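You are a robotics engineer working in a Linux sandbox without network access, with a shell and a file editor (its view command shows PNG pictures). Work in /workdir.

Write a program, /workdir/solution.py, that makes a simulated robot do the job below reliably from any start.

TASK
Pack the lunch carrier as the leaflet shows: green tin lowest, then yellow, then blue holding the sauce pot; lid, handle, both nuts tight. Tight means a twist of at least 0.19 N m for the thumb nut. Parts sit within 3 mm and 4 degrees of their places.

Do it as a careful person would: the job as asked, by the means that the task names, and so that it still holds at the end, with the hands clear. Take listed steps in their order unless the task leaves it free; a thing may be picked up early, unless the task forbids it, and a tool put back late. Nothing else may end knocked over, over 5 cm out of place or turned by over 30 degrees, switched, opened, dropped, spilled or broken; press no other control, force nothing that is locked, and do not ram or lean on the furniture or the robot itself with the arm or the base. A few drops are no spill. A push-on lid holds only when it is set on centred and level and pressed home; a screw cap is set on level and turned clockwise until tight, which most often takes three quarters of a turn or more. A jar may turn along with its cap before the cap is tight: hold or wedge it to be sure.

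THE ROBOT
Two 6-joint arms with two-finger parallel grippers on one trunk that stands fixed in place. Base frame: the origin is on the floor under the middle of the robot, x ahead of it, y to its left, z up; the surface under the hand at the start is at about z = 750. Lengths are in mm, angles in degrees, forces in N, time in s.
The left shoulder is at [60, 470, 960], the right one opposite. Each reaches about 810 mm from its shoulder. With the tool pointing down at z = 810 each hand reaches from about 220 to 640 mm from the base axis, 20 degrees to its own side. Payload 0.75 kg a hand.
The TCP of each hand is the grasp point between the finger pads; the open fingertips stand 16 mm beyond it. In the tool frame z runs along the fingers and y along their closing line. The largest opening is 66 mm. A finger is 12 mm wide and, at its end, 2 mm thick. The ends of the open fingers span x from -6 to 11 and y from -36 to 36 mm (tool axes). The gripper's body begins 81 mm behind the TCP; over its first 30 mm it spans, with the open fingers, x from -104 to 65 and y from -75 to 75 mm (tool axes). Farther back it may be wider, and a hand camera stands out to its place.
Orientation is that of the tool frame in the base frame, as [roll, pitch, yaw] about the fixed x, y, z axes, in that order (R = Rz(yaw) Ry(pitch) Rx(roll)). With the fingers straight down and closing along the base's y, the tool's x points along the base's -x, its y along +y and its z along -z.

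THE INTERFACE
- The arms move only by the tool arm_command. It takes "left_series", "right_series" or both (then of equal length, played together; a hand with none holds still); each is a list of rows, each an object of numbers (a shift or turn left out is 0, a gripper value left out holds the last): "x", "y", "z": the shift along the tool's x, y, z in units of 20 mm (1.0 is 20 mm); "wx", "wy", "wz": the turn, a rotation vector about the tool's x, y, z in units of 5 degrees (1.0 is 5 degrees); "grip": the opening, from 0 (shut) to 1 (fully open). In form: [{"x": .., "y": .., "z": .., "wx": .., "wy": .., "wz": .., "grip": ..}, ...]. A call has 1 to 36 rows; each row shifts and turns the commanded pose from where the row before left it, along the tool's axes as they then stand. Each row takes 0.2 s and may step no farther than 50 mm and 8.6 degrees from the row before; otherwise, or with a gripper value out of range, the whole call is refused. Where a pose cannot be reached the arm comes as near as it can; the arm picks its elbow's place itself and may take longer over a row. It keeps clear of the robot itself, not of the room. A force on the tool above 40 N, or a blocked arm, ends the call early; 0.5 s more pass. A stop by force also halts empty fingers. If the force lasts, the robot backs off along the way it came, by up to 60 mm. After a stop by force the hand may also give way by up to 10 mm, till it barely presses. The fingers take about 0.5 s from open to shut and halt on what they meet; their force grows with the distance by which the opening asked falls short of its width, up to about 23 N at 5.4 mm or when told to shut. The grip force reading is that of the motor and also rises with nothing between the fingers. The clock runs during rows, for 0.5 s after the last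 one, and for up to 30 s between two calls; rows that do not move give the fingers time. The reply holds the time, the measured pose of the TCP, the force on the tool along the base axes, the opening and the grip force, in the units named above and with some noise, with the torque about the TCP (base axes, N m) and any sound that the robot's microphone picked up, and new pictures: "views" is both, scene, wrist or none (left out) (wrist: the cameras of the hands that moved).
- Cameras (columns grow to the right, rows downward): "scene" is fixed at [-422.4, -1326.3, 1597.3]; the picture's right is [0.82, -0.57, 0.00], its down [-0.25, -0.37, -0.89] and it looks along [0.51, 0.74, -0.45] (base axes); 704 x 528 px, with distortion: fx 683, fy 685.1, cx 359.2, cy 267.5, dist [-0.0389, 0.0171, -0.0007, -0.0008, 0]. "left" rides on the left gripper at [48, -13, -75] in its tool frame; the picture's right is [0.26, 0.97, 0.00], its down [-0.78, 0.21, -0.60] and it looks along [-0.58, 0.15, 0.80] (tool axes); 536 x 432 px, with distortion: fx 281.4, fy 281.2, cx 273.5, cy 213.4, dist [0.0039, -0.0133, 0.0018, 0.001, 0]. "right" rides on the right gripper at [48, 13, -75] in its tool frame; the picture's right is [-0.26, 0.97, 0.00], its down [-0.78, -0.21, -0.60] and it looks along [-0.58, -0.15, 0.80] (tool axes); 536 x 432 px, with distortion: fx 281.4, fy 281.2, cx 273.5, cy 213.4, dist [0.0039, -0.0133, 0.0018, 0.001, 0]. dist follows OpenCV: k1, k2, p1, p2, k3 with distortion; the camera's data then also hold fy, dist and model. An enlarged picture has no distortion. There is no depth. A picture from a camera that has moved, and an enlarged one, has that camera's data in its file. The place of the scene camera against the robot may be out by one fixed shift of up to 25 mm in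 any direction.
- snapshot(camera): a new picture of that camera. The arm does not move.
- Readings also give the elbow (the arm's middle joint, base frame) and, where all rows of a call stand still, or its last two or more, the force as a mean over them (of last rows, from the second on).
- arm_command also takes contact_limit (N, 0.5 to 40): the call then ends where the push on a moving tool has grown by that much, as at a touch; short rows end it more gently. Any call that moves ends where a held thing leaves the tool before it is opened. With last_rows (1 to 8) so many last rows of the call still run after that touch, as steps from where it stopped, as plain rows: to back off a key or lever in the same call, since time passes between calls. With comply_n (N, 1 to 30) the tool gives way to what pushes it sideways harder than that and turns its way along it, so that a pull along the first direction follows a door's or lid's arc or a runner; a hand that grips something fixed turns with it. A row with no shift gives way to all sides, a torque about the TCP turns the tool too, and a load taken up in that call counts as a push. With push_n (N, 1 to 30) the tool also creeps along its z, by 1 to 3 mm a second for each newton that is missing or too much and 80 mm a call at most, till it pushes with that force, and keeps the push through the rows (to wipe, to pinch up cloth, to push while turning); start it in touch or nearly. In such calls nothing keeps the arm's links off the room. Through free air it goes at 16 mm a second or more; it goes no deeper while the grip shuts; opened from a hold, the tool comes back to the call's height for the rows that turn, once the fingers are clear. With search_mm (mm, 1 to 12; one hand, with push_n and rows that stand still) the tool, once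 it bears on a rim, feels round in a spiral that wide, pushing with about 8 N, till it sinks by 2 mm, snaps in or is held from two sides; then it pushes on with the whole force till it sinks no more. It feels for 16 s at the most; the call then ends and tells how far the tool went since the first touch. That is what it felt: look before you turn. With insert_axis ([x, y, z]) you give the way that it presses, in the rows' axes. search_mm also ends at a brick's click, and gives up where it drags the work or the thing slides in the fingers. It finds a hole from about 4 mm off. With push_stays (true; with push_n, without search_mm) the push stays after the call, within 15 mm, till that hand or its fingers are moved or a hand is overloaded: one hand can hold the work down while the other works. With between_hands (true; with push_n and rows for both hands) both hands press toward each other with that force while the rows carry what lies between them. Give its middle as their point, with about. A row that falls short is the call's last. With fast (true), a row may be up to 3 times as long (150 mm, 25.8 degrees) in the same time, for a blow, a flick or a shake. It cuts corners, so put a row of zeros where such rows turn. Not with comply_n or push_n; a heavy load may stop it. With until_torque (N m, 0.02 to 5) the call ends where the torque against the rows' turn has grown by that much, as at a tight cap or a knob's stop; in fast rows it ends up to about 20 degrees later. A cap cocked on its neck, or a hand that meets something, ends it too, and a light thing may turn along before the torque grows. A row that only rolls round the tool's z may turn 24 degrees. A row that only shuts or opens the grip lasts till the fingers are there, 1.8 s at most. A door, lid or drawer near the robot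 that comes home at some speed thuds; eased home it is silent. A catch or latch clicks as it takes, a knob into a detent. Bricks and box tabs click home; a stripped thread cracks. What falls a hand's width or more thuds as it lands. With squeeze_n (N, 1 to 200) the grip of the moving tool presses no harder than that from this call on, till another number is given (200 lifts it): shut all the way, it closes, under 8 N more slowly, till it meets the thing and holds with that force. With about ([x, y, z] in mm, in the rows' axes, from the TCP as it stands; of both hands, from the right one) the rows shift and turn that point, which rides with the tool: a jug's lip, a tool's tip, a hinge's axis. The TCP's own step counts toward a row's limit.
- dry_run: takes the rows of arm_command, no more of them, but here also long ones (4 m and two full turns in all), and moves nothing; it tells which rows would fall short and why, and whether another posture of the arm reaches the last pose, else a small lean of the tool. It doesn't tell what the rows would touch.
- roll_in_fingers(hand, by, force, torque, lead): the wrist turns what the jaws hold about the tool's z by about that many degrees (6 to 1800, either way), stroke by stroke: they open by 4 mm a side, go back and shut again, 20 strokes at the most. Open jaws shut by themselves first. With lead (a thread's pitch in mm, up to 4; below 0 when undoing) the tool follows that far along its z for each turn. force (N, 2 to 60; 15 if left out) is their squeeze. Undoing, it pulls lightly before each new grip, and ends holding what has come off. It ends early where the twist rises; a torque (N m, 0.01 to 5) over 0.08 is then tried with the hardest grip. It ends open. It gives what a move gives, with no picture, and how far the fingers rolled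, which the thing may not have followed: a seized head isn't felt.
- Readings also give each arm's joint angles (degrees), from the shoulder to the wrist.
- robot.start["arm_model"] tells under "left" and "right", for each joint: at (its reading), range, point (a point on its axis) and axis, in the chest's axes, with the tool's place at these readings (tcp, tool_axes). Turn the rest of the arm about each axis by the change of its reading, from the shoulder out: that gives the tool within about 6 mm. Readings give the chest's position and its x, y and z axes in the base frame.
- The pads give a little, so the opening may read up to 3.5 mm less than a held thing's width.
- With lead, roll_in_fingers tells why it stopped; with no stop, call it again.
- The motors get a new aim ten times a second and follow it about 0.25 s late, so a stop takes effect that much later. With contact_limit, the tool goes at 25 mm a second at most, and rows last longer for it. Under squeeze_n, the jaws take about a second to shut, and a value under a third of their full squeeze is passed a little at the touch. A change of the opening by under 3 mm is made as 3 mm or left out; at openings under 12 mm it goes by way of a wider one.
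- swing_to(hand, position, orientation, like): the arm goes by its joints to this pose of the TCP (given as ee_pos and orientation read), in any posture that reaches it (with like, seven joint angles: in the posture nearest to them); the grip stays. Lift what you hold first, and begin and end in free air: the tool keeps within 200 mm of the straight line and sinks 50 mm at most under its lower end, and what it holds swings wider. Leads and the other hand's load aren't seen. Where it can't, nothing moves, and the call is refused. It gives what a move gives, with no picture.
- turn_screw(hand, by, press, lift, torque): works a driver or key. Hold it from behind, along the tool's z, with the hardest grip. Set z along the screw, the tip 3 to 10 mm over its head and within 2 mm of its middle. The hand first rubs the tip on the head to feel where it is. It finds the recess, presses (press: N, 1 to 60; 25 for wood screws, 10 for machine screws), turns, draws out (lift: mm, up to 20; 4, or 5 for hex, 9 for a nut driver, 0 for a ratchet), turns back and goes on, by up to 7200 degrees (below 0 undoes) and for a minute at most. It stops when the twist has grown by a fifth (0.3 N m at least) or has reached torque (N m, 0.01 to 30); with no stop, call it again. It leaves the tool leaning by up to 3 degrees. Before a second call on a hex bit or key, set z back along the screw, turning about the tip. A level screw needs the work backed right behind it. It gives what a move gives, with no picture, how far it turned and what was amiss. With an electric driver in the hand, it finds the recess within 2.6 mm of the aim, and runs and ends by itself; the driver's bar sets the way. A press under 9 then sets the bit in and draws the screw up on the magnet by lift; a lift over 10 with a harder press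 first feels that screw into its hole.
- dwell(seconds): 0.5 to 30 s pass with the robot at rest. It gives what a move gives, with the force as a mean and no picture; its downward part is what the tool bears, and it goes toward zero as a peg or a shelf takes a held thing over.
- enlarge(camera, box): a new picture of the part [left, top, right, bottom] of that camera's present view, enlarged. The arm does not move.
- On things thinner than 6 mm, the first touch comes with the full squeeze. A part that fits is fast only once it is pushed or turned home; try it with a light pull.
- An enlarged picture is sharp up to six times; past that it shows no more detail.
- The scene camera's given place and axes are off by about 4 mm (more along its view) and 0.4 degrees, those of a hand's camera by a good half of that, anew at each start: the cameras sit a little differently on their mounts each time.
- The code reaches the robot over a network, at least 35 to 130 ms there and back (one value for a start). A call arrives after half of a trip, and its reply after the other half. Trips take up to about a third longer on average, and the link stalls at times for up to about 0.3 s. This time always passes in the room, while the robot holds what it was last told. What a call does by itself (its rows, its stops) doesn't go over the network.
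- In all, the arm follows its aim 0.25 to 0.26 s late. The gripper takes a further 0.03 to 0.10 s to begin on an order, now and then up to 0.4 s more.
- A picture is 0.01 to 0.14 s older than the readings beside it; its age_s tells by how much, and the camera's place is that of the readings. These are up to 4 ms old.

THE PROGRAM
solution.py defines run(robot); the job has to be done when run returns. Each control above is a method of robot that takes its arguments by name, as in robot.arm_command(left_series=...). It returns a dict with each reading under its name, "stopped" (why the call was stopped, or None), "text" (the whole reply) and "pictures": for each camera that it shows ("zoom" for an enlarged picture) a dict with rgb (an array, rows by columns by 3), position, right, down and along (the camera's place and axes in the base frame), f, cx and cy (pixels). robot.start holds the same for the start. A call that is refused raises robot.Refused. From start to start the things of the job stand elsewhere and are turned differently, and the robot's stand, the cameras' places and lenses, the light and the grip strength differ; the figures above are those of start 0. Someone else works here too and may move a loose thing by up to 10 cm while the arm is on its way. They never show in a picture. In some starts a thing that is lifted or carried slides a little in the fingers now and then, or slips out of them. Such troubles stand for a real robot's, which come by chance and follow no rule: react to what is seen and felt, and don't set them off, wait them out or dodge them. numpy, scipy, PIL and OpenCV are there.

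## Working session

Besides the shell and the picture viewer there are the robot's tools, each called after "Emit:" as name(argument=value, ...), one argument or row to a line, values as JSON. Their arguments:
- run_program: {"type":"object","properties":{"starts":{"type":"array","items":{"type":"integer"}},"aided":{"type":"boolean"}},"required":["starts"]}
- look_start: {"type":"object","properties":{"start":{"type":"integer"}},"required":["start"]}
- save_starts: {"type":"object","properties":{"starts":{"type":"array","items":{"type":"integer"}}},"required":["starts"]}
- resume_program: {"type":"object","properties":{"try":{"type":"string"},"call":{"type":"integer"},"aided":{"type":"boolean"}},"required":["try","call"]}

Start 0 reads:
time_s: 0.0
left_ee_pos: [280.5, 73.7, 1047.7]
left_orientation: [179.4, -0.2, 180.0]
left_contact_force: [0.6, 1.0, 0.2]
left_torque: [0.01, -0.05, 0.04]
left_grip_width: 66.0
left_gripper_force: 0.0
left_joint angles: [61.0, 19.6, 0.0, 65.7, -0.1, 95.3, 60.9]
left_elbow: [136.1, 333.0, 1222.9]
right_ee_pos: [359.7, -214.3, 1052.4]
right_orientation: [-179.5, -0.5, -180.0]
right_contact_force: [0.0, -0.6, 0.1]
right_torque: [0.0, -0.05, 0.01]
right_grip_width: 66.0
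right_gripper_force: 0.2
right_joint angles: [40.5, 7.2, 0.0, 82.4, -0.1, 91.1, 40.5]
right_elbow: [132.9, -407.1, 1250.0]
chest position: [-0.1, 0.1, 960.0]
chest axes: [[1.0, -0.0002, 0.0], [0.0002, 1.0, 0.0], [0.0, 0.0, 1.0]]
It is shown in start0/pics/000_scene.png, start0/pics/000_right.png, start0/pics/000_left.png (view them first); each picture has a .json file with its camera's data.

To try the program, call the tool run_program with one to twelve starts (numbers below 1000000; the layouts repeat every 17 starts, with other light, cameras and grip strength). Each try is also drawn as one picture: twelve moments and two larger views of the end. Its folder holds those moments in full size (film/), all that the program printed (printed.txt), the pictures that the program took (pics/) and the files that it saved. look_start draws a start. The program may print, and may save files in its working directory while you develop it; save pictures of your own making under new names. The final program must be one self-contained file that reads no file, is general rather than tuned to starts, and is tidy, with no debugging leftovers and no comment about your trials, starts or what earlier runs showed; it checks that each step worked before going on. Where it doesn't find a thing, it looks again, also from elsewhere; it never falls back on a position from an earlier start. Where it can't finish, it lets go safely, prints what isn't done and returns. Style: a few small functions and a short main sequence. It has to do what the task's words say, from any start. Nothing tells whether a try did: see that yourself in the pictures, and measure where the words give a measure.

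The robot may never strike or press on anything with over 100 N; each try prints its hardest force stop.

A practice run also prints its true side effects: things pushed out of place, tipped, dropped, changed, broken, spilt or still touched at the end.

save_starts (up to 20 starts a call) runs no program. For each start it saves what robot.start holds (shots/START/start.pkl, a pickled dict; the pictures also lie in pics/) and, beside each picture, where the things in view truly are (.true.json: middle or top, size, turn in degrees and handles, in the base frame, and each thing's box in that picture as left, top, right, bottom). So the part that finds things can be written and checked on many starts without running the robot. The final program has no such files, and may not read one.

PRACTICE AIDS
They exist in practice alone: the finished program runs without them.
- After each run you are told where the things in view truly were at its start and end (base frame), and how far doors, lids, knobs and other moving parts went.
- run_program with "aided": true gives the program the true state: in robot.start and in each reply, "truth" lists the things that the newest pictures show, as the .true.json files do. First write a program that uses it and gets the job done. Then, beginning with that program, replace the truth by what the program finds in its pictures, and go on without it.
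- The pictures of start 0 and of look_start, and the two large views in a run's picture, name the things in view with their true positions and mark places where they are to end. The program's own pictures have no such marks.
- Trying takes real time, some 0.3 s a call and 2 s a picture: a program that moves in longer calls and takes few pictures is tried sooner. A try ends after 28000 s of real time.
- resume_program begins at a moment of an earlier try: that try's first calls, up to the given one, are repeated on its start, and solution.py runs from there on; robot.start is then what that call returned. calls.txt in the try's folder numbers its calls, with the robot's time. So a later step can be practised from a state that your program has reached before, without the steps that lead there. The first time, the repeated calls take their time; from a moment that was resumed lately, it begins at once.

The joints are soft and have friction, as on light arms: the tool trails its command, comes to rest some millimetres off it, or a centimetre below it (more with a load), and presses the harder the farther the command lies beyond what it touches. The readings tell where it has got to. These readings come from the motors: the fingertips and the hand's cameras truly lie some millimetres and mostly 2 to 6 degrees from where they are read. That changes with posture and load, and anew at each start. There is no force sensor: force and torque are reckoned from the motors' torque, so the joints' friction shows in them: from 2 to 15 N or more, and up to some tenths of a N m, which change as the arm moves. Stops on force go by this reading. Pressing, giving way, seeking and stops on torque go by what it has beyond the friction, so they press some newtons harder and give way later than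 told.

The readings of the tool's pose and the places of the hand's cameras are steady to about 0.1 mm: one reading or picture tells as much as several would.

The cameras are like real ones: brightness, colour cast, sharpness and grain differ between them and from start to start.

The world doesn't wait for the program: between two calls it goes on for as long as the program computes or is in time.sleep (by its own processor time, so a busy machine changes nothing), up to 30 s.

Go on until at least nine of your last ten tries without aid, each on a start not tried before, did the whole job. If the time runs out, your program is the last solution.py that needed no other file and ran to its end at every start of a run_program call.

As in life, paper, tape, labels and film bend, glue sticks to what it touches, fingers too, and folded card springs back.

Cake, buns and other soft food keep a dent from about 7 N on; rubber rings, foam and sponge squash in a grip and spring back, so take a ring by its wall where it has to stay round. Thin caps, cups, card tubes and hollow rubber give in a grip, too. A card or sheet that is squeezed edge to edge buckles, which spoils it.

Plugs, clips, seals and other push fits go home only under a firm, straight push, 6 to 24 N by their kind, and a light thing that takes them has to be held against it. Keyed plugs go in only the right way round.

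```bash
cd /workdir && ls -laR . | head -50 && cat start0/pics/*.json
```

```text
.:
total 16
drwxr-xr-x  4 agent agent 4096 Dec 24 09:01 .
drwxr-xr-x 22 root  root  4096 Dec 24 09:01 ..
drwxr-xr-x  2 agent agent 4096 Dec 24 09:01 pics
drwxr-xr-x  3 agent agent 4096 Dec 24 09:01 start0

./pics:
total 8
drwxr-xr-x 2 agent agent 4096 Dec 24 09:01 .
drwxr-xr-x 4 agent agent 4096 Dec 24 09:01 ..

./start0:
total 12
drwxr-xr-x 3 agent agent 4096 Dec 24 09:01 .
drwxr-xr-x 4 agent agent 4096 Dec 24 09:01 ..
drwxr-xr-x 2 agent agent 4096 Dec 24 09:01 pics

./start0/pics:
total 1224
drwxr-xr-x 2 agent agent   4096 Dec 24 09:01 .
drwxr-xr-x 3 agent agent   4096 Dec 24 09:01 ..
-rw-r--r-- 1 agent agent    271 Jan  1  1970 000_left.json
-rw-r--r-- 1 agent agent 356235 Jan  1  1970 000_left.png
-rw-r--r-- 1 agent agent    276 Jan  1  1970 000_right.json
-rw-r--r-- 1 agent agent 297638 Jan  1  1970 000_right.png
-rw-r--r-- 1 agent agent    277 Jan  1  1970 000_scene.json
-rw-r--r-- 1 agent agent 576895 Jan  1  1970 000_scene.png
{"position": [232.6, 60.6, 1123.4], "right": [-0.255, 0.9669, 0.0102], "down": [0.7786, 0.1991, 0.5952], "along": [0.5735, 0.1598, -0.8035], "f": 281.4, "cx": 273.5, "cy": 213.4, "fy": 281.2, "dist": [0.0039, -0.0133, 0.0018, 0.001, 0], "model": "radial", "age_s": 0.022}{"position": [313.4, -200.2, 1127.2], "right": [0.2564, 0.9665, -0.0124], "down": [0.7818, -0.1997, 0.5907], "along": [0.5684, -0.1612, -0.8068], "f": 281.4, "cx": 273.5, "cy": 213.4, "fy": 281.2, "dist": [0.0039, -0.0133, 0.0018, 0.001, 0], "model": "radial", "age_s": 0.047}{"position": [-422.4, -1326.3, 1597.3], "right": [0.8243, -0.5661, 0.0], "down": [-0.2527, -0.368, -0.8948], "along": [0.5066, 0.7376, -0.4464], "f": 683.0, "cx": 359.2, "cy": 267.5, "fy": 685.1, "dist": [-0.0389, 0.0171,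 -0.0007, -0.0008, 0], "model": "radial", "age_s": 0.08}
```

View /workdir/start0/pics/000_scene.png

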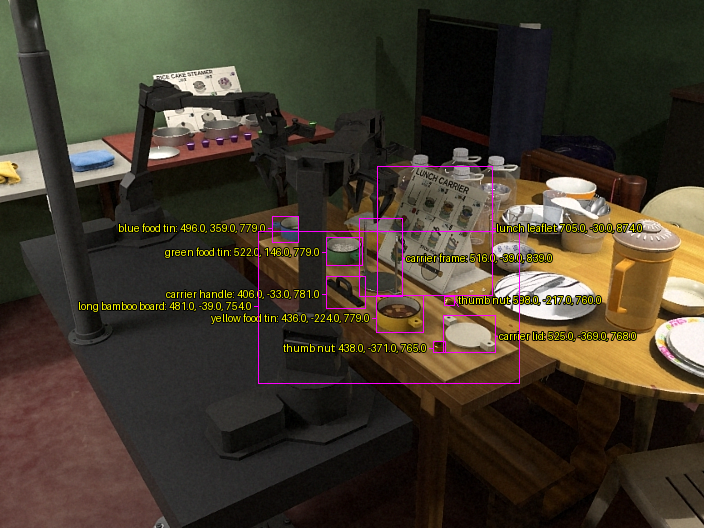

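View /workdir/start0/pics/000_right.png

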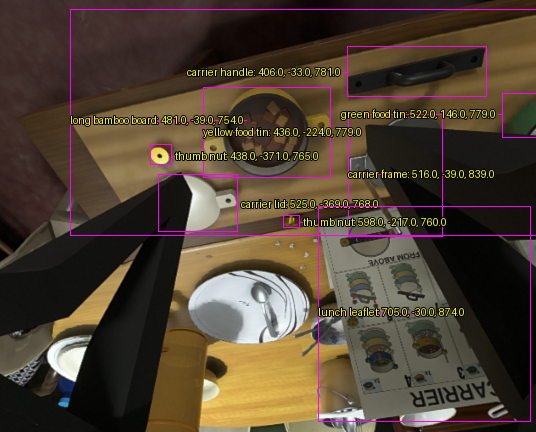

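View /workdir/start0/pics/000_left.png

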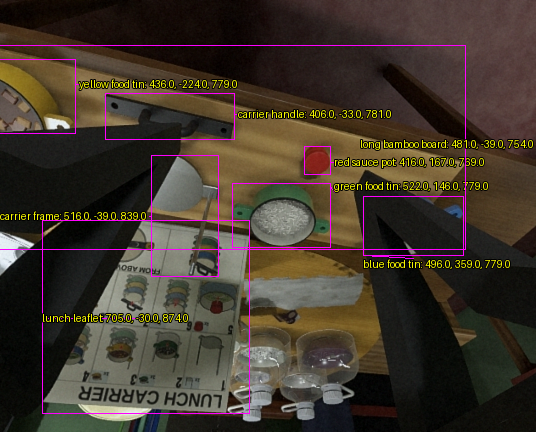

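Emit:
save_starts(
  starts=[0,1,2,3,4,5,6,7,8,9,10,11,12,13,14,15,16],
)

```text
shots/0: start.pkl, pics/000_scene.true.json, pics/000_right.true.json, pics/000_left.true.json
shots/1: start.pkl, pics/000_scene.true.json, pics/000_right.true.json, pics/000_left.true.json
shots/2: start.pkl, pics/000_scene.true.json, pics/000_right.true.json, pics/000_left.true.json
shots/3: start.pkl, pics/000_scene.true.json, pics/000_right.true.json, pics/000_left.true.json
shots/4: start.pkl, pics/000_scene.true.json, pics/000_right.true.json, pics/000_left.true.json
shots/5: start.pkl, pics/000_scene.true.json, pics/000_right.true.json, pics/000_left.true.json
shots/6: start.pkl, pics/000_scene.true.json, pics/000_right.true.json, pics/000_left.true.json
shots/7: start.pkl, pics/000_scene.true.json, pics/000_right.true.json, pics/000_left.true.json
shots/8: start.pkl, pics/000_scene.true.json, pics/000_right.true.json, pics/000_left.true.json
shots/9: start.pkl, pics/000_scene.true.json, pics/000_right.true.json, pics/000_left.true.json
shots/10: start.pkl, pics/000_scene.true.json, pics/000_right.true.json, pics/000_left.true.json
shots/11: start.pkl, pics/000_scene.true.json, pics/000_right.true.json, pics/000_left.true.json
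shots/12: start.pkl, pics/000_scene.true.json, pics/000_right.true.json, pics/000_left.true.json
shots/13: start.pkl, pics/000_scene.true.json, pics/000_right.true.json, pics/000_left.true.json
shots/14: start.pkl, pics/000_scene.true.json, pics/000_right.true.json, pics/000_left.true.json
shots/15: start.pkl, pics/000_scene.true.json, pics/000_right.true.json, pics/000_left.true.json
shots/16: start.pkl, pics/000_scene.true.json, pics/000_right.true.json, pics/000_left.true.json
```

```bash
cd /workdir && nproc && free -g && python3 -c "import cv2, scipy, numpy; print(cv2.__version__, scipy.__version__, numpy.__version__)"; python3 --version; pip list 2>/dev/null | head -50
```

```text
2
               total        used        free      shared  buff/cache   available
Mem:               3           0           3           0           0           3
Swap:              0           0           0
4.12.0 1.16.1 2.3.5
Python 3.13.15
```

```bash
cd /workdir && ls -R shots/0; cat shots/0/pics/000_scene.true.json; echo; cat shots/0/pics/000_left.true.json; echo; python3 -c "
import pickle
s=pickle.load(open('shots/0/start.pkl','rb'))
for k,v in s.items():
    if k=='pictures':
        for c,p in v.items(): print(c,{a:(b if a!='rgb' else b.shape) for a,b in p.items()})
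    else: print(k,':',v)
"
```

```text
shots/0:
pics
start.pkl

shots/0/pics:
000_left.json
000_left.png
000_left.true.json
000_right.json
000_right.png
000_right.true.json
000_scene.json
000_scene.png
000_scene.true.json
{"time_s": 0.0, "things": [{"name": "carrier frame", "centre": [516.0, -39.0, 839.0], "size": [156.0, 112.0, 162.0], "yaw": -90.0, "tilt": 0, "foot_top_z": [758.0, 920.0], "box": [359, 218, 402, 296]}, {"name": "green food tin", "centre": [522.0, 146.0, 779.0], "size": [158.0, 104.0, 43.0], "yaw": -90.0, "tilt": 0, "foot_top_z": [758.0, 801.0], "box": [326, 237, 362, 265]}, {"name": "yellow food tin", "centre": [436.0, -224.0, 779.0], "size": [158.0, 104.0, 43.0], "yaw": -90.0, "tilt": 0, "foot_top_z": [758.0, 801.0], "box": [376, 295, 423, 332]}, {"name": "blue food tin", "centre": [496.0, 359.0, 779.0], "size": [158.0, 104.0, 43.0], "yaw": 138.0, "tilt": 0, "foot_top_z": [758.0, 801.0], "box": [272, 216, 298, 242]}, {"name": "red sauce pot", "centre": [416.0, 167.0, 769.0], "size": [36.0, 36.0, 23.0], "yaw": 19.0, "tilt": 0, "foot_top_z": [758.0, 781.0]}, {"name": "carrier lid", "centre": [525.0, -369.0, 768.0], "size": [158.0, 104.0, 20.0], "yaw": -90.0, "tilt": 0, "foot_top_z": [758.0, 778.0], "box": [443, 315, 495, 352]}, {"name": "carrier handle", "centre": [406.0, -33.0, 781.0], "size": [158.0, 20.0, 46.0], "yaw": -90.0, "tilt": 0, "foot_top_z": [758.0, 804.0], "box": [326, 276, 365, 308]}, {"name": "thumb nut", "centre": [438.0, -371.0, 765.0], "size": [26.0, 26.0, 14.0], "yaw": -126.0, "tilt": 0, "foot_top_z": [758.0, 772.0], "box": [433, 341, 445, 352]}, {"name": "thumb nut", "centre": [598.0, -217.0, 760.0], "size": [26.0, 26.0, 14.0], "yaw": -46.0, "tilt": 39, "foot_top_z": [744.0, 777.0], "box": [444, 296, 454, 305]}, {"name": "long bamboo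 board", "centre": [481.0, -39.0, 754.0], "size": [860.0, 215.0, 8.0], "yaw": -90.0, "tilt": 0, "foot_top_z": [750.0, 758.0], "box": [258, 231, 519, 383]}, {"name": "lunch leaflet", "centre": [705.0, -30.0, 874.0], "size": [280.0, 183.0, 248.0], "yaw": -88.0, "tilt": 0, "foot_top_z": [750.0, 998.0], "box": [377, 166, 492, 295]}]}
{"time_s": 0.0, "things": [{"name": "carrier frame", "centre": [516.0, -39.0, 839.0], "size": [156.0, 112.0, 162.0], "yaw": -90.0, "tilt": 0, "foot_top_z": [758.0, 920.0], "box": [151, 155, 218, 276]}, {"name": "green food tin", "centre": [522.0, 146.0, 779.0], "size": [158.0, 104.0, 43.0], "yaw": -90.0, "tilt": 0, "foot_top_z": [758.0, 801.0], "box": [232, 183, 330, 247]}, {"name": "yellow food tin", "centre": [436.0, -224.0, 779.0], "size": [158.0, 104.0, 43.0], "yaw": -90.0, "tilt": 0, "foot_top_z": [758.0, 801.0], "box": [-7, 59, 75, 133]}, {"name": "blue food tin", "centre": [496.0, 359.0, 779.0], "size": [158.0, 104.0, 43.0], "yaw": 138.0, "tilt": 0, "foot_top_z": [758.0, 801.0], "box": [363, 196, 463, 255]}, {"name": "red sauce pot", "centre": [416.0, 167.0, 769.0], "size": [36.0, 36.0, 23.0], "yaw": 19.0, "tilt": 0, "foot_top_z": [758.0, 781.0], "box": [304, 146, 330, 174]}, {"name": "carrier lid", "centre": [525.0, -369.0, 768.0], "size": [158.0, 104.0, 20.0], "yaw": -90.0, "tilt": 0, "foot_top_z": [758.0, 778.0]}, {"name": "carrier handle", "centre": [406.0, -33.0, 781.0], "size": [158.0, 20.0, 46.0], "yaw": -90.0, "tilt": 0, "foot_top_z": [758.0, 804.0], "box": [105, 93, 234, 139]}, {"name": "thumb nut", "centre": [438.0, -371.0, 765.0], "size": [26.0, 26.0, 14.0], "yaw": -126.0, "tilt": 0, "foot_top_z": [758.0, 772.0]}, {"name": "thumb nut", "centre": [598.0, -217.0, 760.0], "size": [26.0, 26.0, 14.0], "yaw": -46.0, "tilt": 39, "foot_top_z":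 [744.0, 777.0]}, {"name": "long bamboo board", "centre": [481.0, -39.0, 754.0], "size": [860.0, 215.0, 8.0], "yaw": -90.0, "tilt": 0, "foot_top_z": [750.0, 758.0], "box": [-8, 45, 465, 249]}, {"name": "lunch leaflet", "centre": [705.0, -30.0, 874.0], "size": [280.0, 183.0, 248.0], "yaw": -88.0, "tilt": 0, "foot_top_z": [750.0, 998.0], "box": [42, 220, 249, 413]}]}
stopped : None
text : time_s: 0.0
left_ee_pos: [280.5, 73.7, 1047.7]
left_orientation: [179.4, -0.2, 180.0]
left_contact_force: [0.6, 1.0, 0.2]
left_torque: [0.01, -0.05, 0.04]
left_grip_width: 66.0
left_gripper_force: 0.0
left_joint angles: [61.0, 19.6, 0.0, 65.7, -0.1, 95.3, 60.9]
left_elbow: [136.1, 333.0, 1222.9]
right_ee_pos: [359.7, -214.3, 1052.4]
right_orientation: [-179.5, -0.5, -180.0]
right_contact_force: [0.0, -0.6, 0.1]
right_torque: [0.0, -0.05, 0.01]
right_grip_width: 66.0
right_gripper_force: 0.2
right_joint angles: [40.5, 7.2, 0.0, 82.4, -0.1, 91.1, 40.5]
right_elbow: [132.9, -407.1, 1250.0]
chest position: [-0.1, 0.1, 960.0]
chest axes: [[1.0, -0.0002, 0.0], [0.0002, 1.0, 0.0], [0.0, 0.0, 1.0]]
time_s : 0.0
left_ee_pos : [280.5, 73.7, 1047.7]
left_orientation : [179.4, -0.2, 180.0]
left_contact_force : [0.6, 1.0, 0.2]
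left_torque : [0.01, -0.05, 0.04]
left_grip_width : 66.0
left_gripper_force : 0.0
left_joint angles : [61.0, 19.6, 0.0, 65.7, -0.1, 95.3, 60.9]
left_elbow : [136.1, 333.0, 1222.9]
right_ee_pos : [359.7, -214.3, 1052.4]
right_orientation : [-179.5, -0.5, -180.0]
right_contact_force : [0.0, -0.6, 0.1]
right_torque : [0.0, -0.05, 0.01]
right_grip_width : 66.0
right_gripper_force : 0.2
right_joint angles : [40.5, 7.2, 0.0, 82.4, -0.1, 91.1, 40.5]
right_elbow : [132.9, -407.1, 1250.0]
chest position : [-0.1, 0.1, 960.0]
chest axes : [[1.0, -0.0002, 0.0], [0.0002, 1.0, 0.0], [0.0, 0.0, 1.0]]
scene {'position': array([ -422.4, -1326.3,  1597.3]), 'right': array([ 0.8243, -0.5661,  0.    ]), 'down': array([-0.2527, -0.368 , -0.8948]), 'along': array([ 0.5066,  0.7376, -0.4464]), 'f': 683.0, 'cx': 359.2, 'cy': 267.5, 'fy': 685.1, 'dist': array([-0.0389,  0.0171, -0.0007, -0.0008,  0.    ]), 'model': 'radial', 'age_s': 0.08, 'rgb': (528, 704, 3)}
right {'position': array([ 313.4, -200.2, 1127.2]), 'right': array([ 0.2564,  0.9665, -0.0124]), 'down': array([ 0.7818, -0.1997,  0.5907]), 'along': array([ 0.5684, -0.1612, -0.8068]), 'f': 281.4, 'cx': 273.5, 'cy': 213.4, 'fy': 281.2, 'dist': array([ 0.0039, -0.0133,  0.0018,  0.001 ,  0.    ]), 'model': 'radial', 'age_s': 0.047, 'rgb': (432, 536, 3)}
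left {'position': array([ 232.6,   60.6, 1123.4]), 'right': array([-0.255 ,  0.9669,  0.0102]), 'down': array([0.7786, 0.1991, 0.5952]), 'along': array([ 0.5735,  0.1598, -0.8035]), 'f': 281.4, 'cx': 273.5, 'cy': 213.4, 'fy': 281.2, 'dist': array([ 0.0039, -0.0133,  0.0018,  0.001 ,  0.    ]), 'model': 'radial', 'age_s': 0.022, 'rgb': (432, 536, 3)}
arm_model : {'left': {'at': [60.96, 19.58, 0.01, 65.7, -0.1, 95.33, 60.92], 'range': [[-175.0, 175.0], [-104.0, 70.0], [0.0, 0.0], [2.0, 178.0], [-175.0, 175.0], [-105.0, 126.0], [-175.0, 175.0]], 'point': [[60.0, 470.0, -48.0], [60.0, 470.0, 0.0], [60.0, 470.0, 0.0], [136.0, 333.1, 262.7], [232.8, 158.8, 279.2], [281.2, 71.7, 287.4], [280.8, 72.7, 182.7]], 'axis': [[0.0, 0.0, -1.0], [0.8743, 0.4854, 0.0], [0.0, 0.0, 0.0], [0.8743, 0.4854, 0.0], [-0.4838, 0.8713, -0.0824], [0.8742, 0.4855, 0.0017], [0.0036, -0.01, 0.9999]], 'slides': [False, False, False, False, False, False, False], 'tcp': [280.5, 73.7, 87.7], 'tool_axes': [[-1.0, -0.0002, 0.0028], [-0.0002, 1.0, 0.01], [-0.0028, 0.01, -0.9999]]}, 'right': {'at': [40.52, 7.19, 0.0, 82.43, -0.05, 91.14, 40.46], 'range': [[-175.0, 175.0], [-104.0, 70.0], [0.0, 0.0], [2.0, 178.0], [-175.0, 175.0], [-105.0, 126.0], [-175.0, 175.0]], 'point': [[60.0, -470.0, -48.1], [60.0, -470.0, 0.0], [60.0, -470.0, 0.0], [133.5, -407.2, 290.2], [285.5, -277.3, 291.5], [361.5, -212.3, 292.2], [360.5, -213.3, 187.4]], 'axis': [[0.0, 0.0, 1.0], [-0.6497, 0.7602, 0.0], [0.0, 0.0, 0.0], [-0.6497, 0.7602, 0.0], [0.7602, 0.6496, 0.0066], [-0.6497, 0.7602, -0.0009], [-0.0095, -0.0093, -0.9999]], 'slides': [False, False, False, False, False, False, False], 'tcp': [359.7, -214.2, 92.4], 'tool_axes': [[-1.0, -0.0002, 0.0087], [-0.0003, 1.0, -0.0093], [-0.0087, -0.0093, -0.9999]]}}
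```

```bash
cd /workdir && python3 -c "
import json,pickle
for s in range(17):
    t=json.load(open(f'shots/{s}/pics/000_scene.true.json'))
    st=pickle.load(open(f'shots/{s}/start.pkl','rb'))
    print('== start',s, st['left_ee_pos'],st['left_orientation'],st['right_ee_pos'],st['right_orientation'],st['pictures']['scene']['position'],st['pictures']['scene']['f'],st['pictures']['left']['f'],st['pictures']['left']['rgb'].shape, st['chest position'])
    for o in t['things']: print('   ',o['name'],o['centre'],o['size'],o['yaw'],o['tilt'],o['foot_top_z'],{k:v for k,v in o.items() if k not in ('name','centre','size','yaw','tilt','foot_top_z','box')})
"
```

```text
== start 0 [280.5, 73.7, 1047.7] [179.4, -0.2, 180.0] [359.7, -214.3, 1052.4] [-179.5, -0.5, -180.0] [ -422.4 -1326.3  1597.3] 683.0 281.4 (432, 536, 3) [-0.1, 0.1, 960.0]
    carrier frame [516.0, -39.0, 839.0] [156.0, 112.0, 162.0] -90.0 0 [758.0, 920.0] {}
    green food tin [522.0, 146.0, 779.0] [158.0, 104.0, 43.0] -90.0 0 [758.0, 801.0] {}
    yellow food tin [436.0, -224.0, 779.0] [158.0, 104.0, 43.0] -90.0 0 [758.0, 801.0] {}
    blue food tin [496.0, 359.0, 779.0] [158.0, 104.0, 43.0] 138.0 0 [758.0, 801.0] {}
    red sauce pot [416.0, 167.0, 769.0] [36.0, 36.0, 23.0] 19.0 0 [758.0, 781.0] {}
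    carrier lid [525.0, -369.0, 768.0] [158.0, 104.0, 20.0] -90.0 0 [758.0, 778.0] {}
    carrier handle [406.0, -33.0, 781.0] [158.0, 20.0, 46.0] -90.0 0 [758.0, 804.0] {}
    thumb nut [438.0, -371.0, 765.0] [26.0, 26.0, 14.0] -126.0 0 [758.0, 772.0] {}
    thumb nut [598.0, -217.0, 760.0] [26.0, 26.0, 14.0] -46.0 39 [744.0, 777.0] {}
    long bamboo board [481.0, -39.0, 754.0] [860.0, 215.0, 8.0] -90.0 0 [750.0, 758.0] {}
    lunch leaflet [705.0, -30.0, 874.0] [280.0, 183.0, 248.0] -88.0 0 [750.0, 998.0] {}
== start 1 [393.4, 142.4, 973.5] [179.5, -0.5, 179.9] [322.8, -145.0, 1011.3] [-179.6, -0.3, -179.8] [  61.9 -860.  1269.9] 681.2 281.4 (432, 536, 3) [-0.1, -0.2, 960.2]
    carrier frame [524.0, -36.0, 839.0] [156.0, 112.0, 162.0] -91.0 0 [758.0, 920.0] {}
    green food tin [532.0, 148.0, 779.0] [158.0, 104.0, 43.0] -91.0 0 [758.0, 801.0] {}
    yellow food tin [441.0, -220.0, 779.0] [158.0, 104.0, 43.0] -91.0 0 [758.0, 801.0] {}
    blue food tin [478.0, 376.0, 779.0] [158.0, 104.0, 43.0] -18.0 0 [758.0, 801.0] {}
    red sauce pot [440.0, 192.0, 769.0] [36.0, 36.0, 23.0] 41.0 0 [758.0, 781.0] {}
    carrier lid [482.0, -414.0, 768.0] [158.0, 104.0, 20.0] 27.0 0 [758.0, 778.0] {}
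    carrier handle [414.0, -30.0, 781.0] [158.0, 20.0, 46.0] -91.0 0 [758.0, 804.0] {}
    thumb nut [526.0, -188.0, 765.0] [26.0, 26.0, 14.0] -109.0 0 [758.0, 772.0] {}
    thumb nut [374.0, -116.0, 762.0] [26.0, 26.0, 14.0] -153.0 52 [744.0, 779.0] {}
    long bamboo board [489.0, -36.0, 754.0] [860.0, 215.0, 8.0] -91.0 0 [750.0, 758.0] {}
    lunch leaflet [713.0, -35.0, 874.0] [280.0, 183.0, 248.0] -90.0 0 [750.0, 998.0] {}
    rice crumb [662.0, -226.0, 753.0] [7.0, 9.0, 6.0] -90.0 0 [750.0, 756.0] {}
== start 2 [273.6, 96.5, 1078.9] [179.4, -0.2, 180.0] [382.0, -170.5, 973.6] [-179.5, -0.6, -179.9] [ -126.9 -1109.8  1385.6] 683.0 281.4 (432, 536, 3) [0.0, -0.0, 959.9]
    carrier frame [524.0, 1.0, 839.0] [156.0, 112.0, 162.0] -89.0 0 [758.0, 920.0] {}
    green food tin [525.0, 186.0, 779.0] [158.0, 104.0, 43.0] -89.0 0 [758.0, 801.0] {}
    yellow food tin [440.0, -205.0, 779.0] [158.0, 104.0, 43.0] 7.0 0 [758.0, 801.0] {}
    blue food tin [412.0, 387.0, 779.0] [158.0, 104.0, 43.0] 69.0 0 [758.0, 801.0] {}
    red sauce pot [378.0, 225.0, 769.0] [36.0, 36.0, 23.0] 74.0 0 [758.0, 781.0] {}
    carrier lid [558.0, -360.0, 768.0] [158.0, 104.0, 20.0] -14.0 0 [758.0, 778.0] {}
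    carrier handle [414.0, 4.0, 781.0] [158.0, 20.0, 46.0] -89.0 0 [758.0, 804.0] {}
    thumb nut [562.0, -133.0, 765.0] [26.0, 26.0, 14.0] -89.0 0 [758.0, 772.0] {}
    thumb nut [594.0, -212.0, 765.0] [26.0, 26.0, 14.0] 96.0 0 [758.0, 772.0] {}
    long bamboo board [489.0, 0.0, 754.0] [860.0, 215.0, 8.0] -89.0 0 [750.0, 758.0] {}
    rice crumb [662.0, -176.0, 753.0] [7.0, 9.0, 6.0] -90.0 0 [750.0, 756.0] {}
    lunch leaflet [713.0, 15.0, 874.0] [280.0, 183.0, 248.0] -90.0 0 [750.0, 998.0] {}
    rice crumb [722.0, -164.0, 753.0] [8.0, 9.0, 6.0] -170.0 0 [750.0, 756.0] {}
== start 3 [329.8, 130.4, 1005.4] [179.6, -0.3, -180.0] [335.6, -113.4, 1045.5] [-179.4, -0.4, -180.0] [  27.4  942.1 1280.1] 596.9 281.4 (432, 536, 3) [-0.0, 0.1, 960.0]
    carrier frame [371.0, 60.0, 839.0] [156.0, 112.0, 162.0] 96.0 0 [758.0, 920.0] {}
    green food tin [385.0, 235.0, 779.0] [158.0, 104.0, 43.0] -90.0 0 [758.0, 801.0] {}
    yellow food tin [300.0, -135.0, 779.0] [158.0, 104.0, 43.0] -90.0 0 [758.0, 801.0] {}
    blue food tin [288.0, 473.0, 779.0] [158.0, 104.0, 43.0] -115.0 0 [758.0, 801.0] {}
    red sauce pot [267.0, 243.0, 769.0] [36.0, 36.0, 23.0] 136.0 0 [758.0, 781.0] {}
    carrier lid [296.0, -319.0, 768.0] [158.0, 104.0, 20.0] 97.0 0 [758.0, 778.0] {}
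    carrier handle [270.0, 55.0, 781.0] [158.0, 20.0, 46.0] -90.0 0 [758.0, 804.0] {}
    thumb nut [400.0, -99.0, 765.0] [26.0, 26.0, 14.0] -132.0 0 [758.0, 772.0] {}
    thumb nut [415.0, -145.0, 765.0] [26.0, 26.0, 14.0] -90.0 0 [758.0, 772.0] {}
    long bamboo board [345.0, 50.0, 754.0] [860.0, 215.0, 8.0] -90.0 0 [750.0, 758.0] {}
    lunch leaflet [563.0, 65.0, 874.0] [280.0, 183.0, 248.0] -90.0 0 [750.0, 998.0] {}
    rice crumb [507.0, -82.0, 753.0] [8.0, 7.0, 6.0] 120.0 0 [750.0, 756.0] {}
    rice crumb [512.0, -126.0, 753.0] [7.0, 9.0, 6.0] -90.0 0 [750.0, 756.0] {}
    dirty spoon [680.0, -211.0, 766.0] [180.0, 39.0, 16.0] 0.0 8 [750.0, 782.0] {'handles': [[716.0, -211.0, 773.0]]}Traceback (most recent call last):
  File "<string>", line 7, in <module>
    for o in t['things']: print('   ',o['name'],o['centre'],o['size'],o['yaw'],o['tilt'],o['foot_top_z'],{k:v for k,v in o.items() if k not in ('name','centre','size','yaw','tilt','foot_top_z','box')})
                                                            ~^^^^^^^^
KeyError: 'size'
```

```bash
cd /workdir && mkdir -p tmp && python3 -c "
from PIL import Image
for part,ss in enumerate([range(0,6),range(6,12),range(12,17)]):
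    W=Image.new('RGB',(704*3,528*2))
    for i,s in enumerate(ss):
        im=Image.open(f'shots/{s}/pics/000_scene.png').convert('RGB')
        W.paste(im,((i%3)*704,(i//3)*528))
    W.save(f'tmp/scenes{part}.png')
"
```

```text
(no output)
```

View /workdir/tmp/scenes0.png

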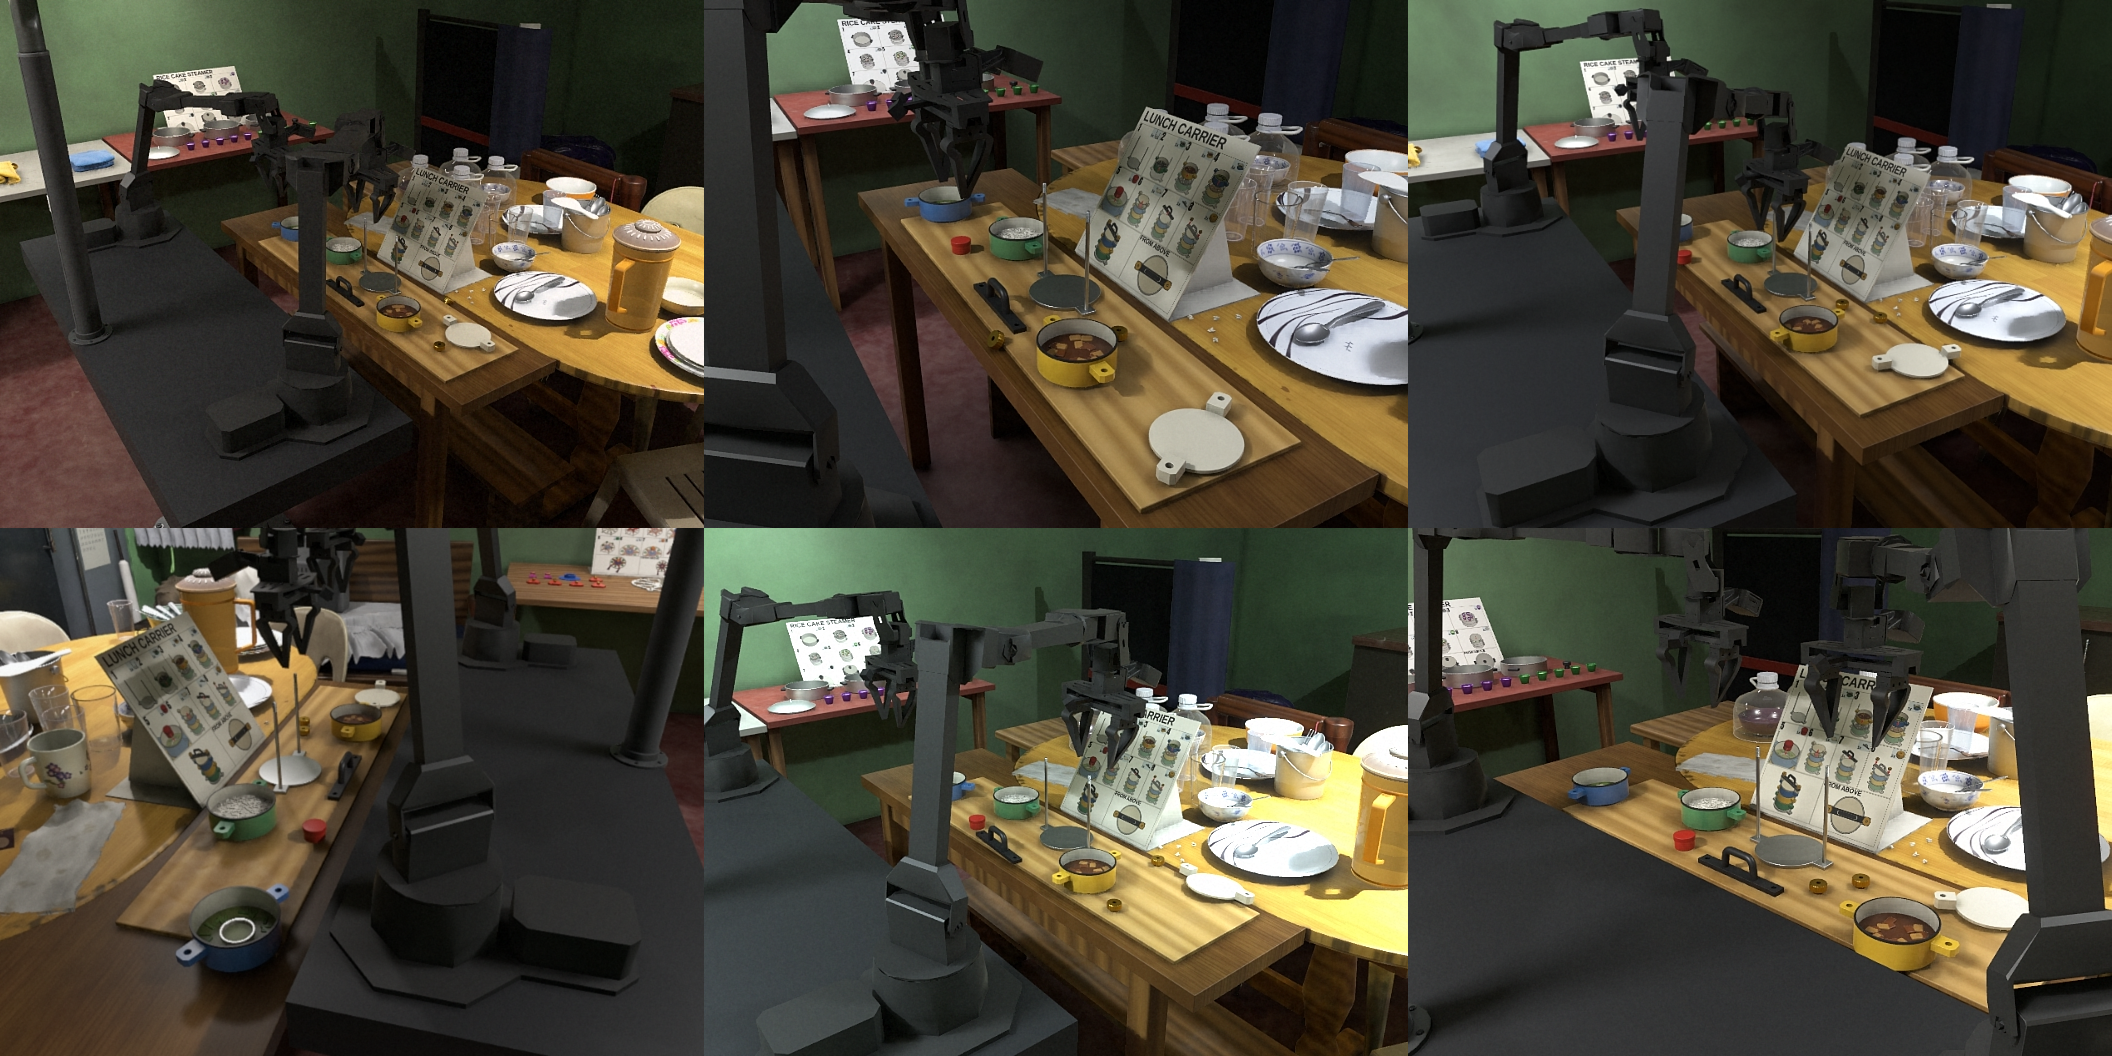

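```bash
cd /workdir && python3 -c "
import json,pickle
short={'carrier frame':'F','green food tin':'G','yellow food tin':'Y','blue food tin':'B','red sauce pot':'P','carrier lid':'L','carrier handle':'H','thumb nut':'N','long bamboo board':'bd','lunch leaflet':'lf'}
for s in range(17):
    th={}
    for c in ('scene','left','right'):
        t=json.load(open(f'shots/{s}/pics/000_{c}.true.json'))
        for o in t['things']:
            if o['name'] in short: th[(o['name'],tuple(o['centre']))]=o
    st=pickle.load(open(f'shots/{s}/start.pkl','rb'))
    print('==',s, st['left_ee_pos'],st['right_ee_pos'],st['pictures']['scene']['position'])
    print('  ',' '.join('%s(%d,%d,%d;%d%s)'%(short[o['name']],*o['centre'],o['yaw'],(' T%d'%o['tilt'] if o['tilt'] else '')) for o in th.values()))
"
```

```text
== 0 [280.5, 73.7, 1047.7] [359.7, -214.3, 1052.4] [ -422.4 -1326.3  1597.3]
   F(516,-39,839;-90) G(522,146,779;-90) Y(436,-224,779;-90) B(496,359,779;138) P(416,167,769;19) L(525,-369,768;-90) H(406,-33,781;-90) N(438,-371,765;-126) N(598,-217,760;-46 T39) bd(481,-39,754;-90) lf(705,-30,874;-88)
== 1 [393.4, 142.4, 973.5] [322.8, -145.0, 1011.3] [  61.9 -860.  1269.9]
   F(524,-36,839;-91) G(532,148,779;-91) Y(441,-220,779;-91) B(478,376,779;-18) P(440,192,769;41) L(482,-414,768;27) H(414,-30,781;-91) N(526,-188,765;-109) N(374,-116,762;-153 T52) bd(489,-36,754;-91) lf(713,-35,874;-90)
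== 2 [273.6, 96.5, 1078.9] [382.0, -170.5, 973.6] [ -126.9 -1109.8  1385.6]
   F(524,1,839;-89) G(525,186,779;-89) Y(440,-205,779;7) B(412,387,779;69) P(378,225,769;74) L(558,-360,768;-14) H(414,4,781;-89) N(562,-133,765;-89) N(594,-212,765;96) bd(489,0,754;-89) lf(713,15,874;-90)
== 3 [329.8, 130.4, 1005.4] [335.6, -113.4, 1045.5] [  27.4  942.1 1280.1]
   F(371,60,839;96) G(385,235,779;-90) Y(300,-135,779;-90) B(288,473,779;-115) P(267,243,769;136) L(296,-319,768;97) H(270,55,781;-90) N(400,-99,765;-132) N(415,-145,765;-90) bd(345,50,754;-90) lf(563,65,874;-90)
== 4 [283.8, 58.0, 1042.6] [446.2, -325.8, 1033.9] [ -230.6 -1084.6  1383.1]
   F(573,-91,839;-90) G(577,94,779;-90) Y(492,-253,779;-178) B(501,286,779;-59) P(462,78,769;-90) L(654,-418,767;-89 T9) H(440,-36,781;-95) N(464,-356,765;83) N(641,-287,765;4) bd(538,-92,754;-90) lf(763,-85,874;-90)
== 5 [318.2, 155.5, 1020.9] [341.1, -92.8, 1010.0] [-325.8 -550.  1250.6]
   F(422,71,839;-90) G(426,256,779;-90) Y(309,-196,779;93) B(361,490,779;-166) P(325,210,769;-100) L(471,-248,768;124) H(312,75,781;-90) N(409,-75,765;-35) N(356,-39,765;-61) bd(387,70,754;-90) lf(613,115,874;-90)
== 6 [353.5, 15.6, 970.9] [360.3, -340.7, 1054.0] [ 223.5 -961.6 1246.6]
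   F(579,-110,839;-90) G(523,96,779;-88) Y(500,-295,779;-90) B(566,287,779;73) P(428,57,767;-173 T26) L(505,-485,768;166) H(447,-106,781;-94) N(635,-220,765;-71) N(583,-282,765;-97) bd(544,-110,754;-90) lf(763,-85,874;-90)
== 7 [273.5, 97.0, 1083.0] [364.6, -204.4, 1018.7] [ 120.6  910.8 1224.8]
   F(480,-3,839;-90) G(483,183,779;-90) Y(400,-163,779;-174) B(361,383,779;117) P(327,215,767;178 T24) L(492,-332,768;-90) H(345,50,781;78) N(553,-191,765;48) N(382,-306,765;143) bd(445,-3,754;-90) lf(663,15,874;-90)
== 8 [330.9, 126.6, 1035.4] [385.3, -161.3, 974.1] [ 205.5  890.7 1127. ]
   F(530,0,839;-90) G(535,185,779;-90) Y(437,-173,779;-155) B(531,354,779;158) P(400,222,769;35) L(503,-376,768;-8) H(420,5,781;-90) N(565,-135,765;-90) N(592,-217,765;162) bd(495,0,754;-90) lf(713,15,874;-90)
== 9 [288.7, 28.8, 1061.7] [371.2, -338.3, 1053.8] [  37.4 -904.9 1309.5]
   F(430,-64,839;-90) G(435,121,779;-90) Y(351,-249,779;-90) B(413,310,779;33) P(296,61,769;35) L(460,-433,768;12) H(320,-59,781;-90) N(436,-176,765;-13) N(497,-248,765;-66) bd(395,-64,754;-90) lf(613,-35,874;-90)
== 10 [352.5, 225.6, 1082.1] [346.1, -76.1, 1027.8] [ -29.5  936.2 1082.2]
   F(471,80,839;-91) G(479,265,779;-91) Y(389,-104,779;-91) B(468,447,779;-149) P(367,220,769;24) L(453,-299,768;-3) H(361,87,781;-91) N(492,-206,765;-17) N(323,131,762;-115 T52) bd(436,81,754;-91) lf(659,69,874;-89)
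== 11 [337.2, 108.7, 1031.4] [387.8, -155.9, 973.5] [ -91.2 -254.3 2129.8]
   F(480,50,839;-90) G(526,274,779;178) Y(400,-135,779;-90) B(423,434,779;-180) P(340,196,769;57) L(507,-334,768;85) H(368,67,781;-102) N(559,-196,761;-22 T49) N(368,-262,765;-117) bd(445,50,754;-90) lf(663,65,874;-90)
== 12 [363.7, 277.9, 1089.3] [289.2, -20.6, 1050.4] [ -17.9  973.2 1164.6]
   F(530,100,839;-90) G(523,278,779;5) Y(450,-85,779;-90) B(461,514,779;-8) P(437,404,769;118) L(593,-222,768;72) H(388,90,781;-90) N(565,-35,765;-90) N(439,137,765;-34) bd(495,100,754;-90)
== 13 [352.8, 28.6, 999.7] [358.5, -280.8, 1024.6] [  26.2 -964.6 1086.9]
   F(430,-50,839;-90) G(435,135,779;-90) Y(350,-235,779;-90) B(401,322,779;148) P(276,196,766;139 T20) L(462,-429,768;-171) H(320,-45,781;-90) N(447,-276,765;107) N(349,-341,765;87) bd(395,-50,754;-90) lf(613,-35,874;-90)
== 14 [268.6, 110.4, 1077.9] [402.7, -268.5, 1061.3] [  23.5  847.5 1291.2]
   F(524,18,839;-91) G(531,202,779;-91) Y(442,-167,779;-91) B(439,393,779;-78) P(396,162,769;-17) L(561,-366,768;150) H(414,24,781;-91) N(604,-135,760;156 T38) N(425,-297,765;-42) bd(489,18,754;-91)
== 15 [348.9, 56.2, 972.6] [402.4, -350.2, 1056.1] [  86.3  -82.  1879.6]
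   F(480,-100,839;-90) G(485,85,779;-90) Y(400,-285,779;-90) B(410,311,779;155) P(343,46,769;8) L(452,-474,768;147) H(370,-95,781;-90) N(327,-53,760;16 T34) N(514,-208,765;-64) bd(445,-100,754;-90) lf(663,-85,874;-90)
== 16 [349.8, 52.7, 972.3] [343.0, -239.6, 1096.8] [ 176.3 -979.9 1227.1]
   F(523,-95,839;-91) G(571,140,779;178) Y(440,-279,779;-91) B(500,321,779;9) P(400,142,769;92) L(546,-487,768;174) H(455,53,781;-174) N(584,45,765;-5) N(428,-406,765;150) bd(488,-94,754;-91) lf(713,-85,874;-90)
```

View /workdir/tmp/scenes1.png

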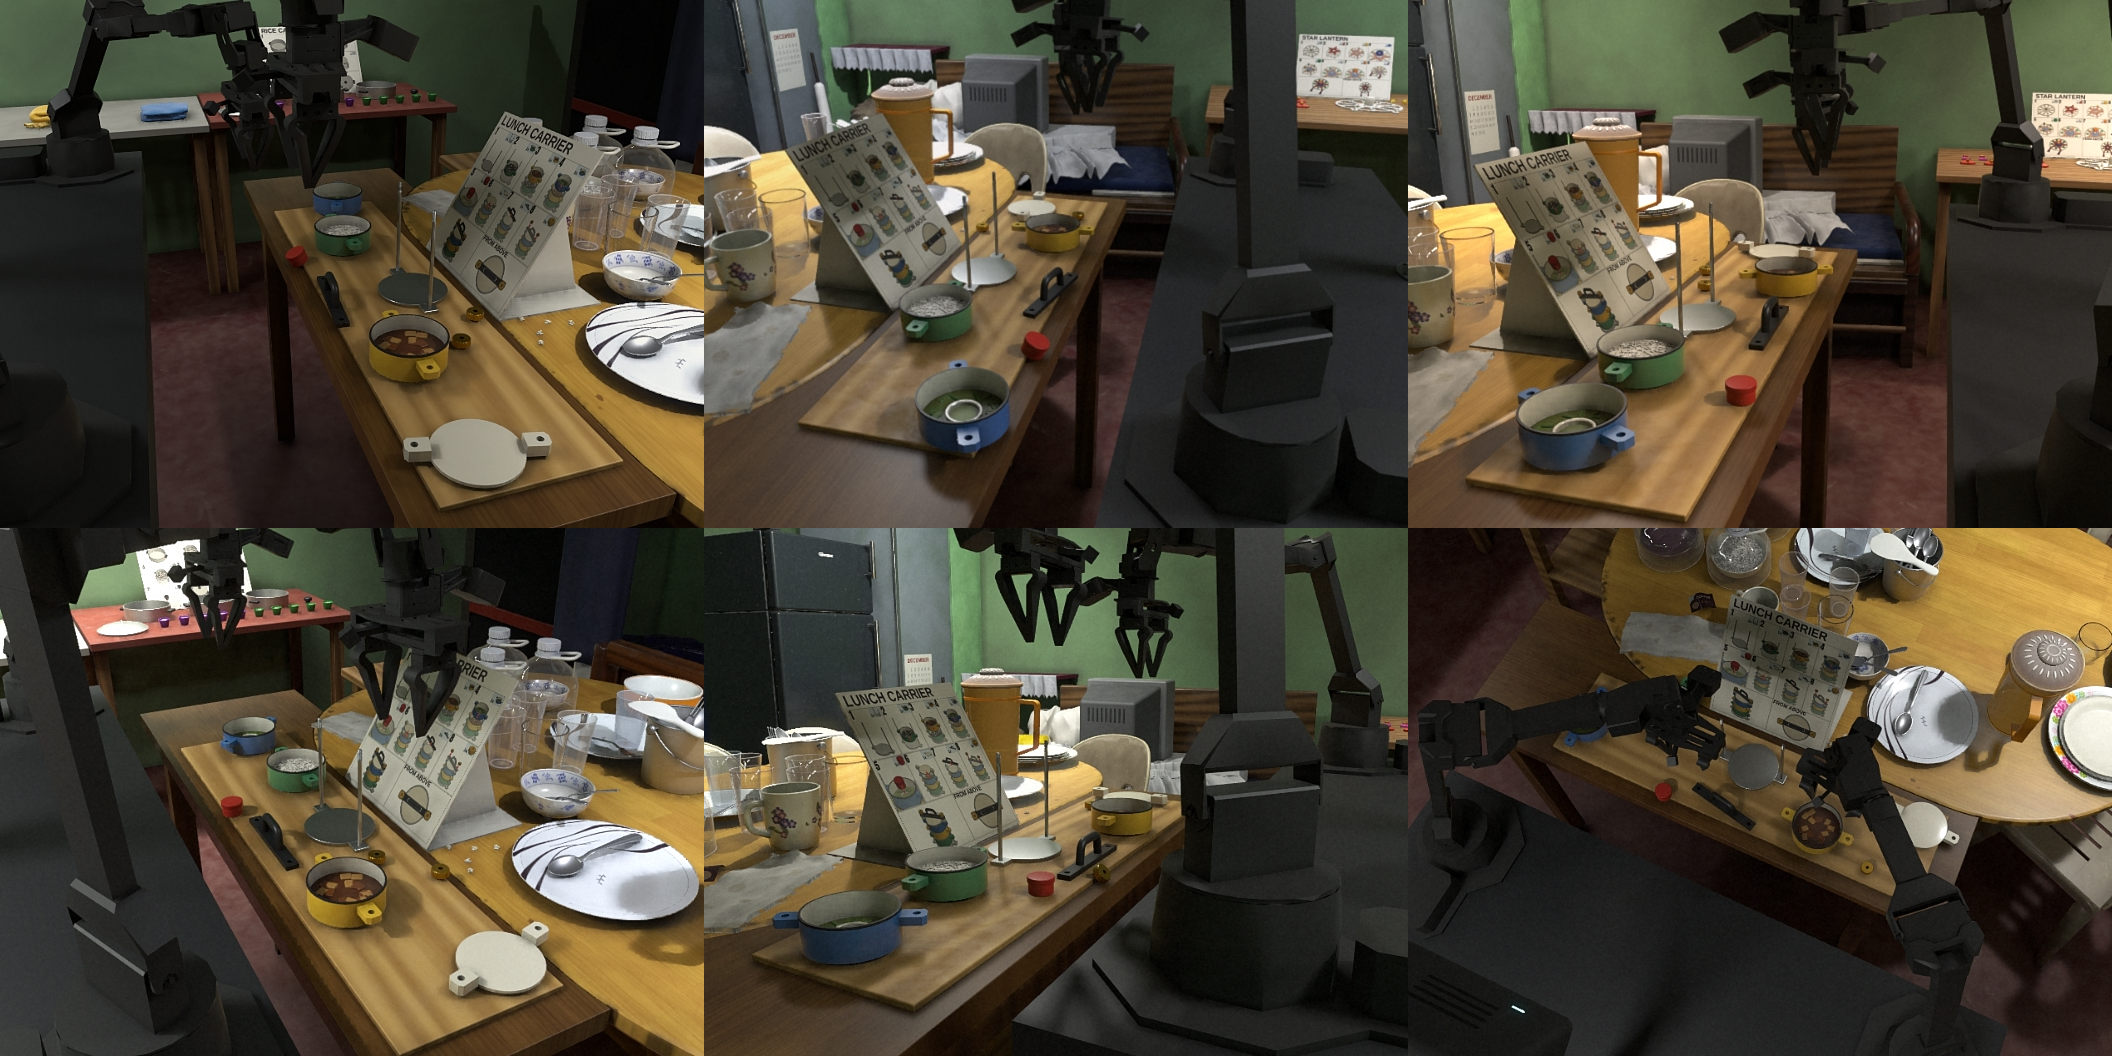

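```bash
cd /workdir && python3 -c "
import json
for c in ('scene','left','right'):
    t=json.load(open(f'shots/1/pics/000_{c}.true.json'))
    print(c,[(o['name'],o['box']) for o in t['things'] if 'box' in o])
"
cat > solution.py <<'E'
import numpy as np
def run(robot):
    print([a for a in dir(robot) if not a.startswith('_')])
    print(robot.start.get('truth'))
    for box in ([380,100,570,310],[400,100,560,220],[380,180,540,310],[310,170,420,320],[320,305,430,400],[430,380,560,490],[260,265,340,345],[325,175,355,205],[405,318,435,345],[200,170,290,230],[235,225,275,265],[275,320,310,360]):
        r=robot.enlarge(camera='scene',box=box)
        p=r['pictures']['zoom']
        print(r['text'][:300], {k:(v if k!='rgb' else v.shape) for k,v in p.items()})
    print(r.keys())
    r=robot.snapshot(camera='left'); print(r.keys(), r['text'])
E
```

```text
scene [('carrier frame', [325, 182, 397, 318]), ('green food tin', [284, 216, 344, 261]), ('yellow food tin', [332, 315, 414, 388]), ('blue food tin', [200, 186, 281, 223]), ('red sauce pot', [247, 236, 267, 255]), ('carrier lid', [445, 391, 541, 485]), ('carrier handle', [269, 278, 323, 334]), ('thumb nut', [408, 326, 424, 342]), ('thumb nut', [283, 329, 301, 349]), ('long bamboo board', [197, 202, 597, 513]), ('lunch leaflet', [371, 106, 558, 323]), ('rice crumb', [503, 328, 511, 333])]
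left [('carrier frame', [10, 101, 134, 145]), ('green food tin', [184, 143, 325, 235]), ('blue food tin', [408, 119, 539, 224]), ('red sauce pot', [296, 96, 333, 137]), ('carrier handle', [-5, 10, 168, 76]), ('long bamboo board', [-8, -11, 516, 233]), ('lunch leaflet', [-8, 218, 218, 444])]
right [('carrier frame', [321, 164, 391, 298]), ('green food tin', [510, 135, 556, 152]), ('yellow food tin', [182, 135, 296, 220]), ('carrier lid', [60, 186, 134, 226]), ('carrier handle', [313, 92, 458, 141]), ('thumb nut', [264, 208, 282, 226]), ('thumb nut', [290, 87, 315, 113]), ('long bamboo board', [44, 48, 556, 269]), ('lunch leaflet', [294, 235, 527, 444])]
```

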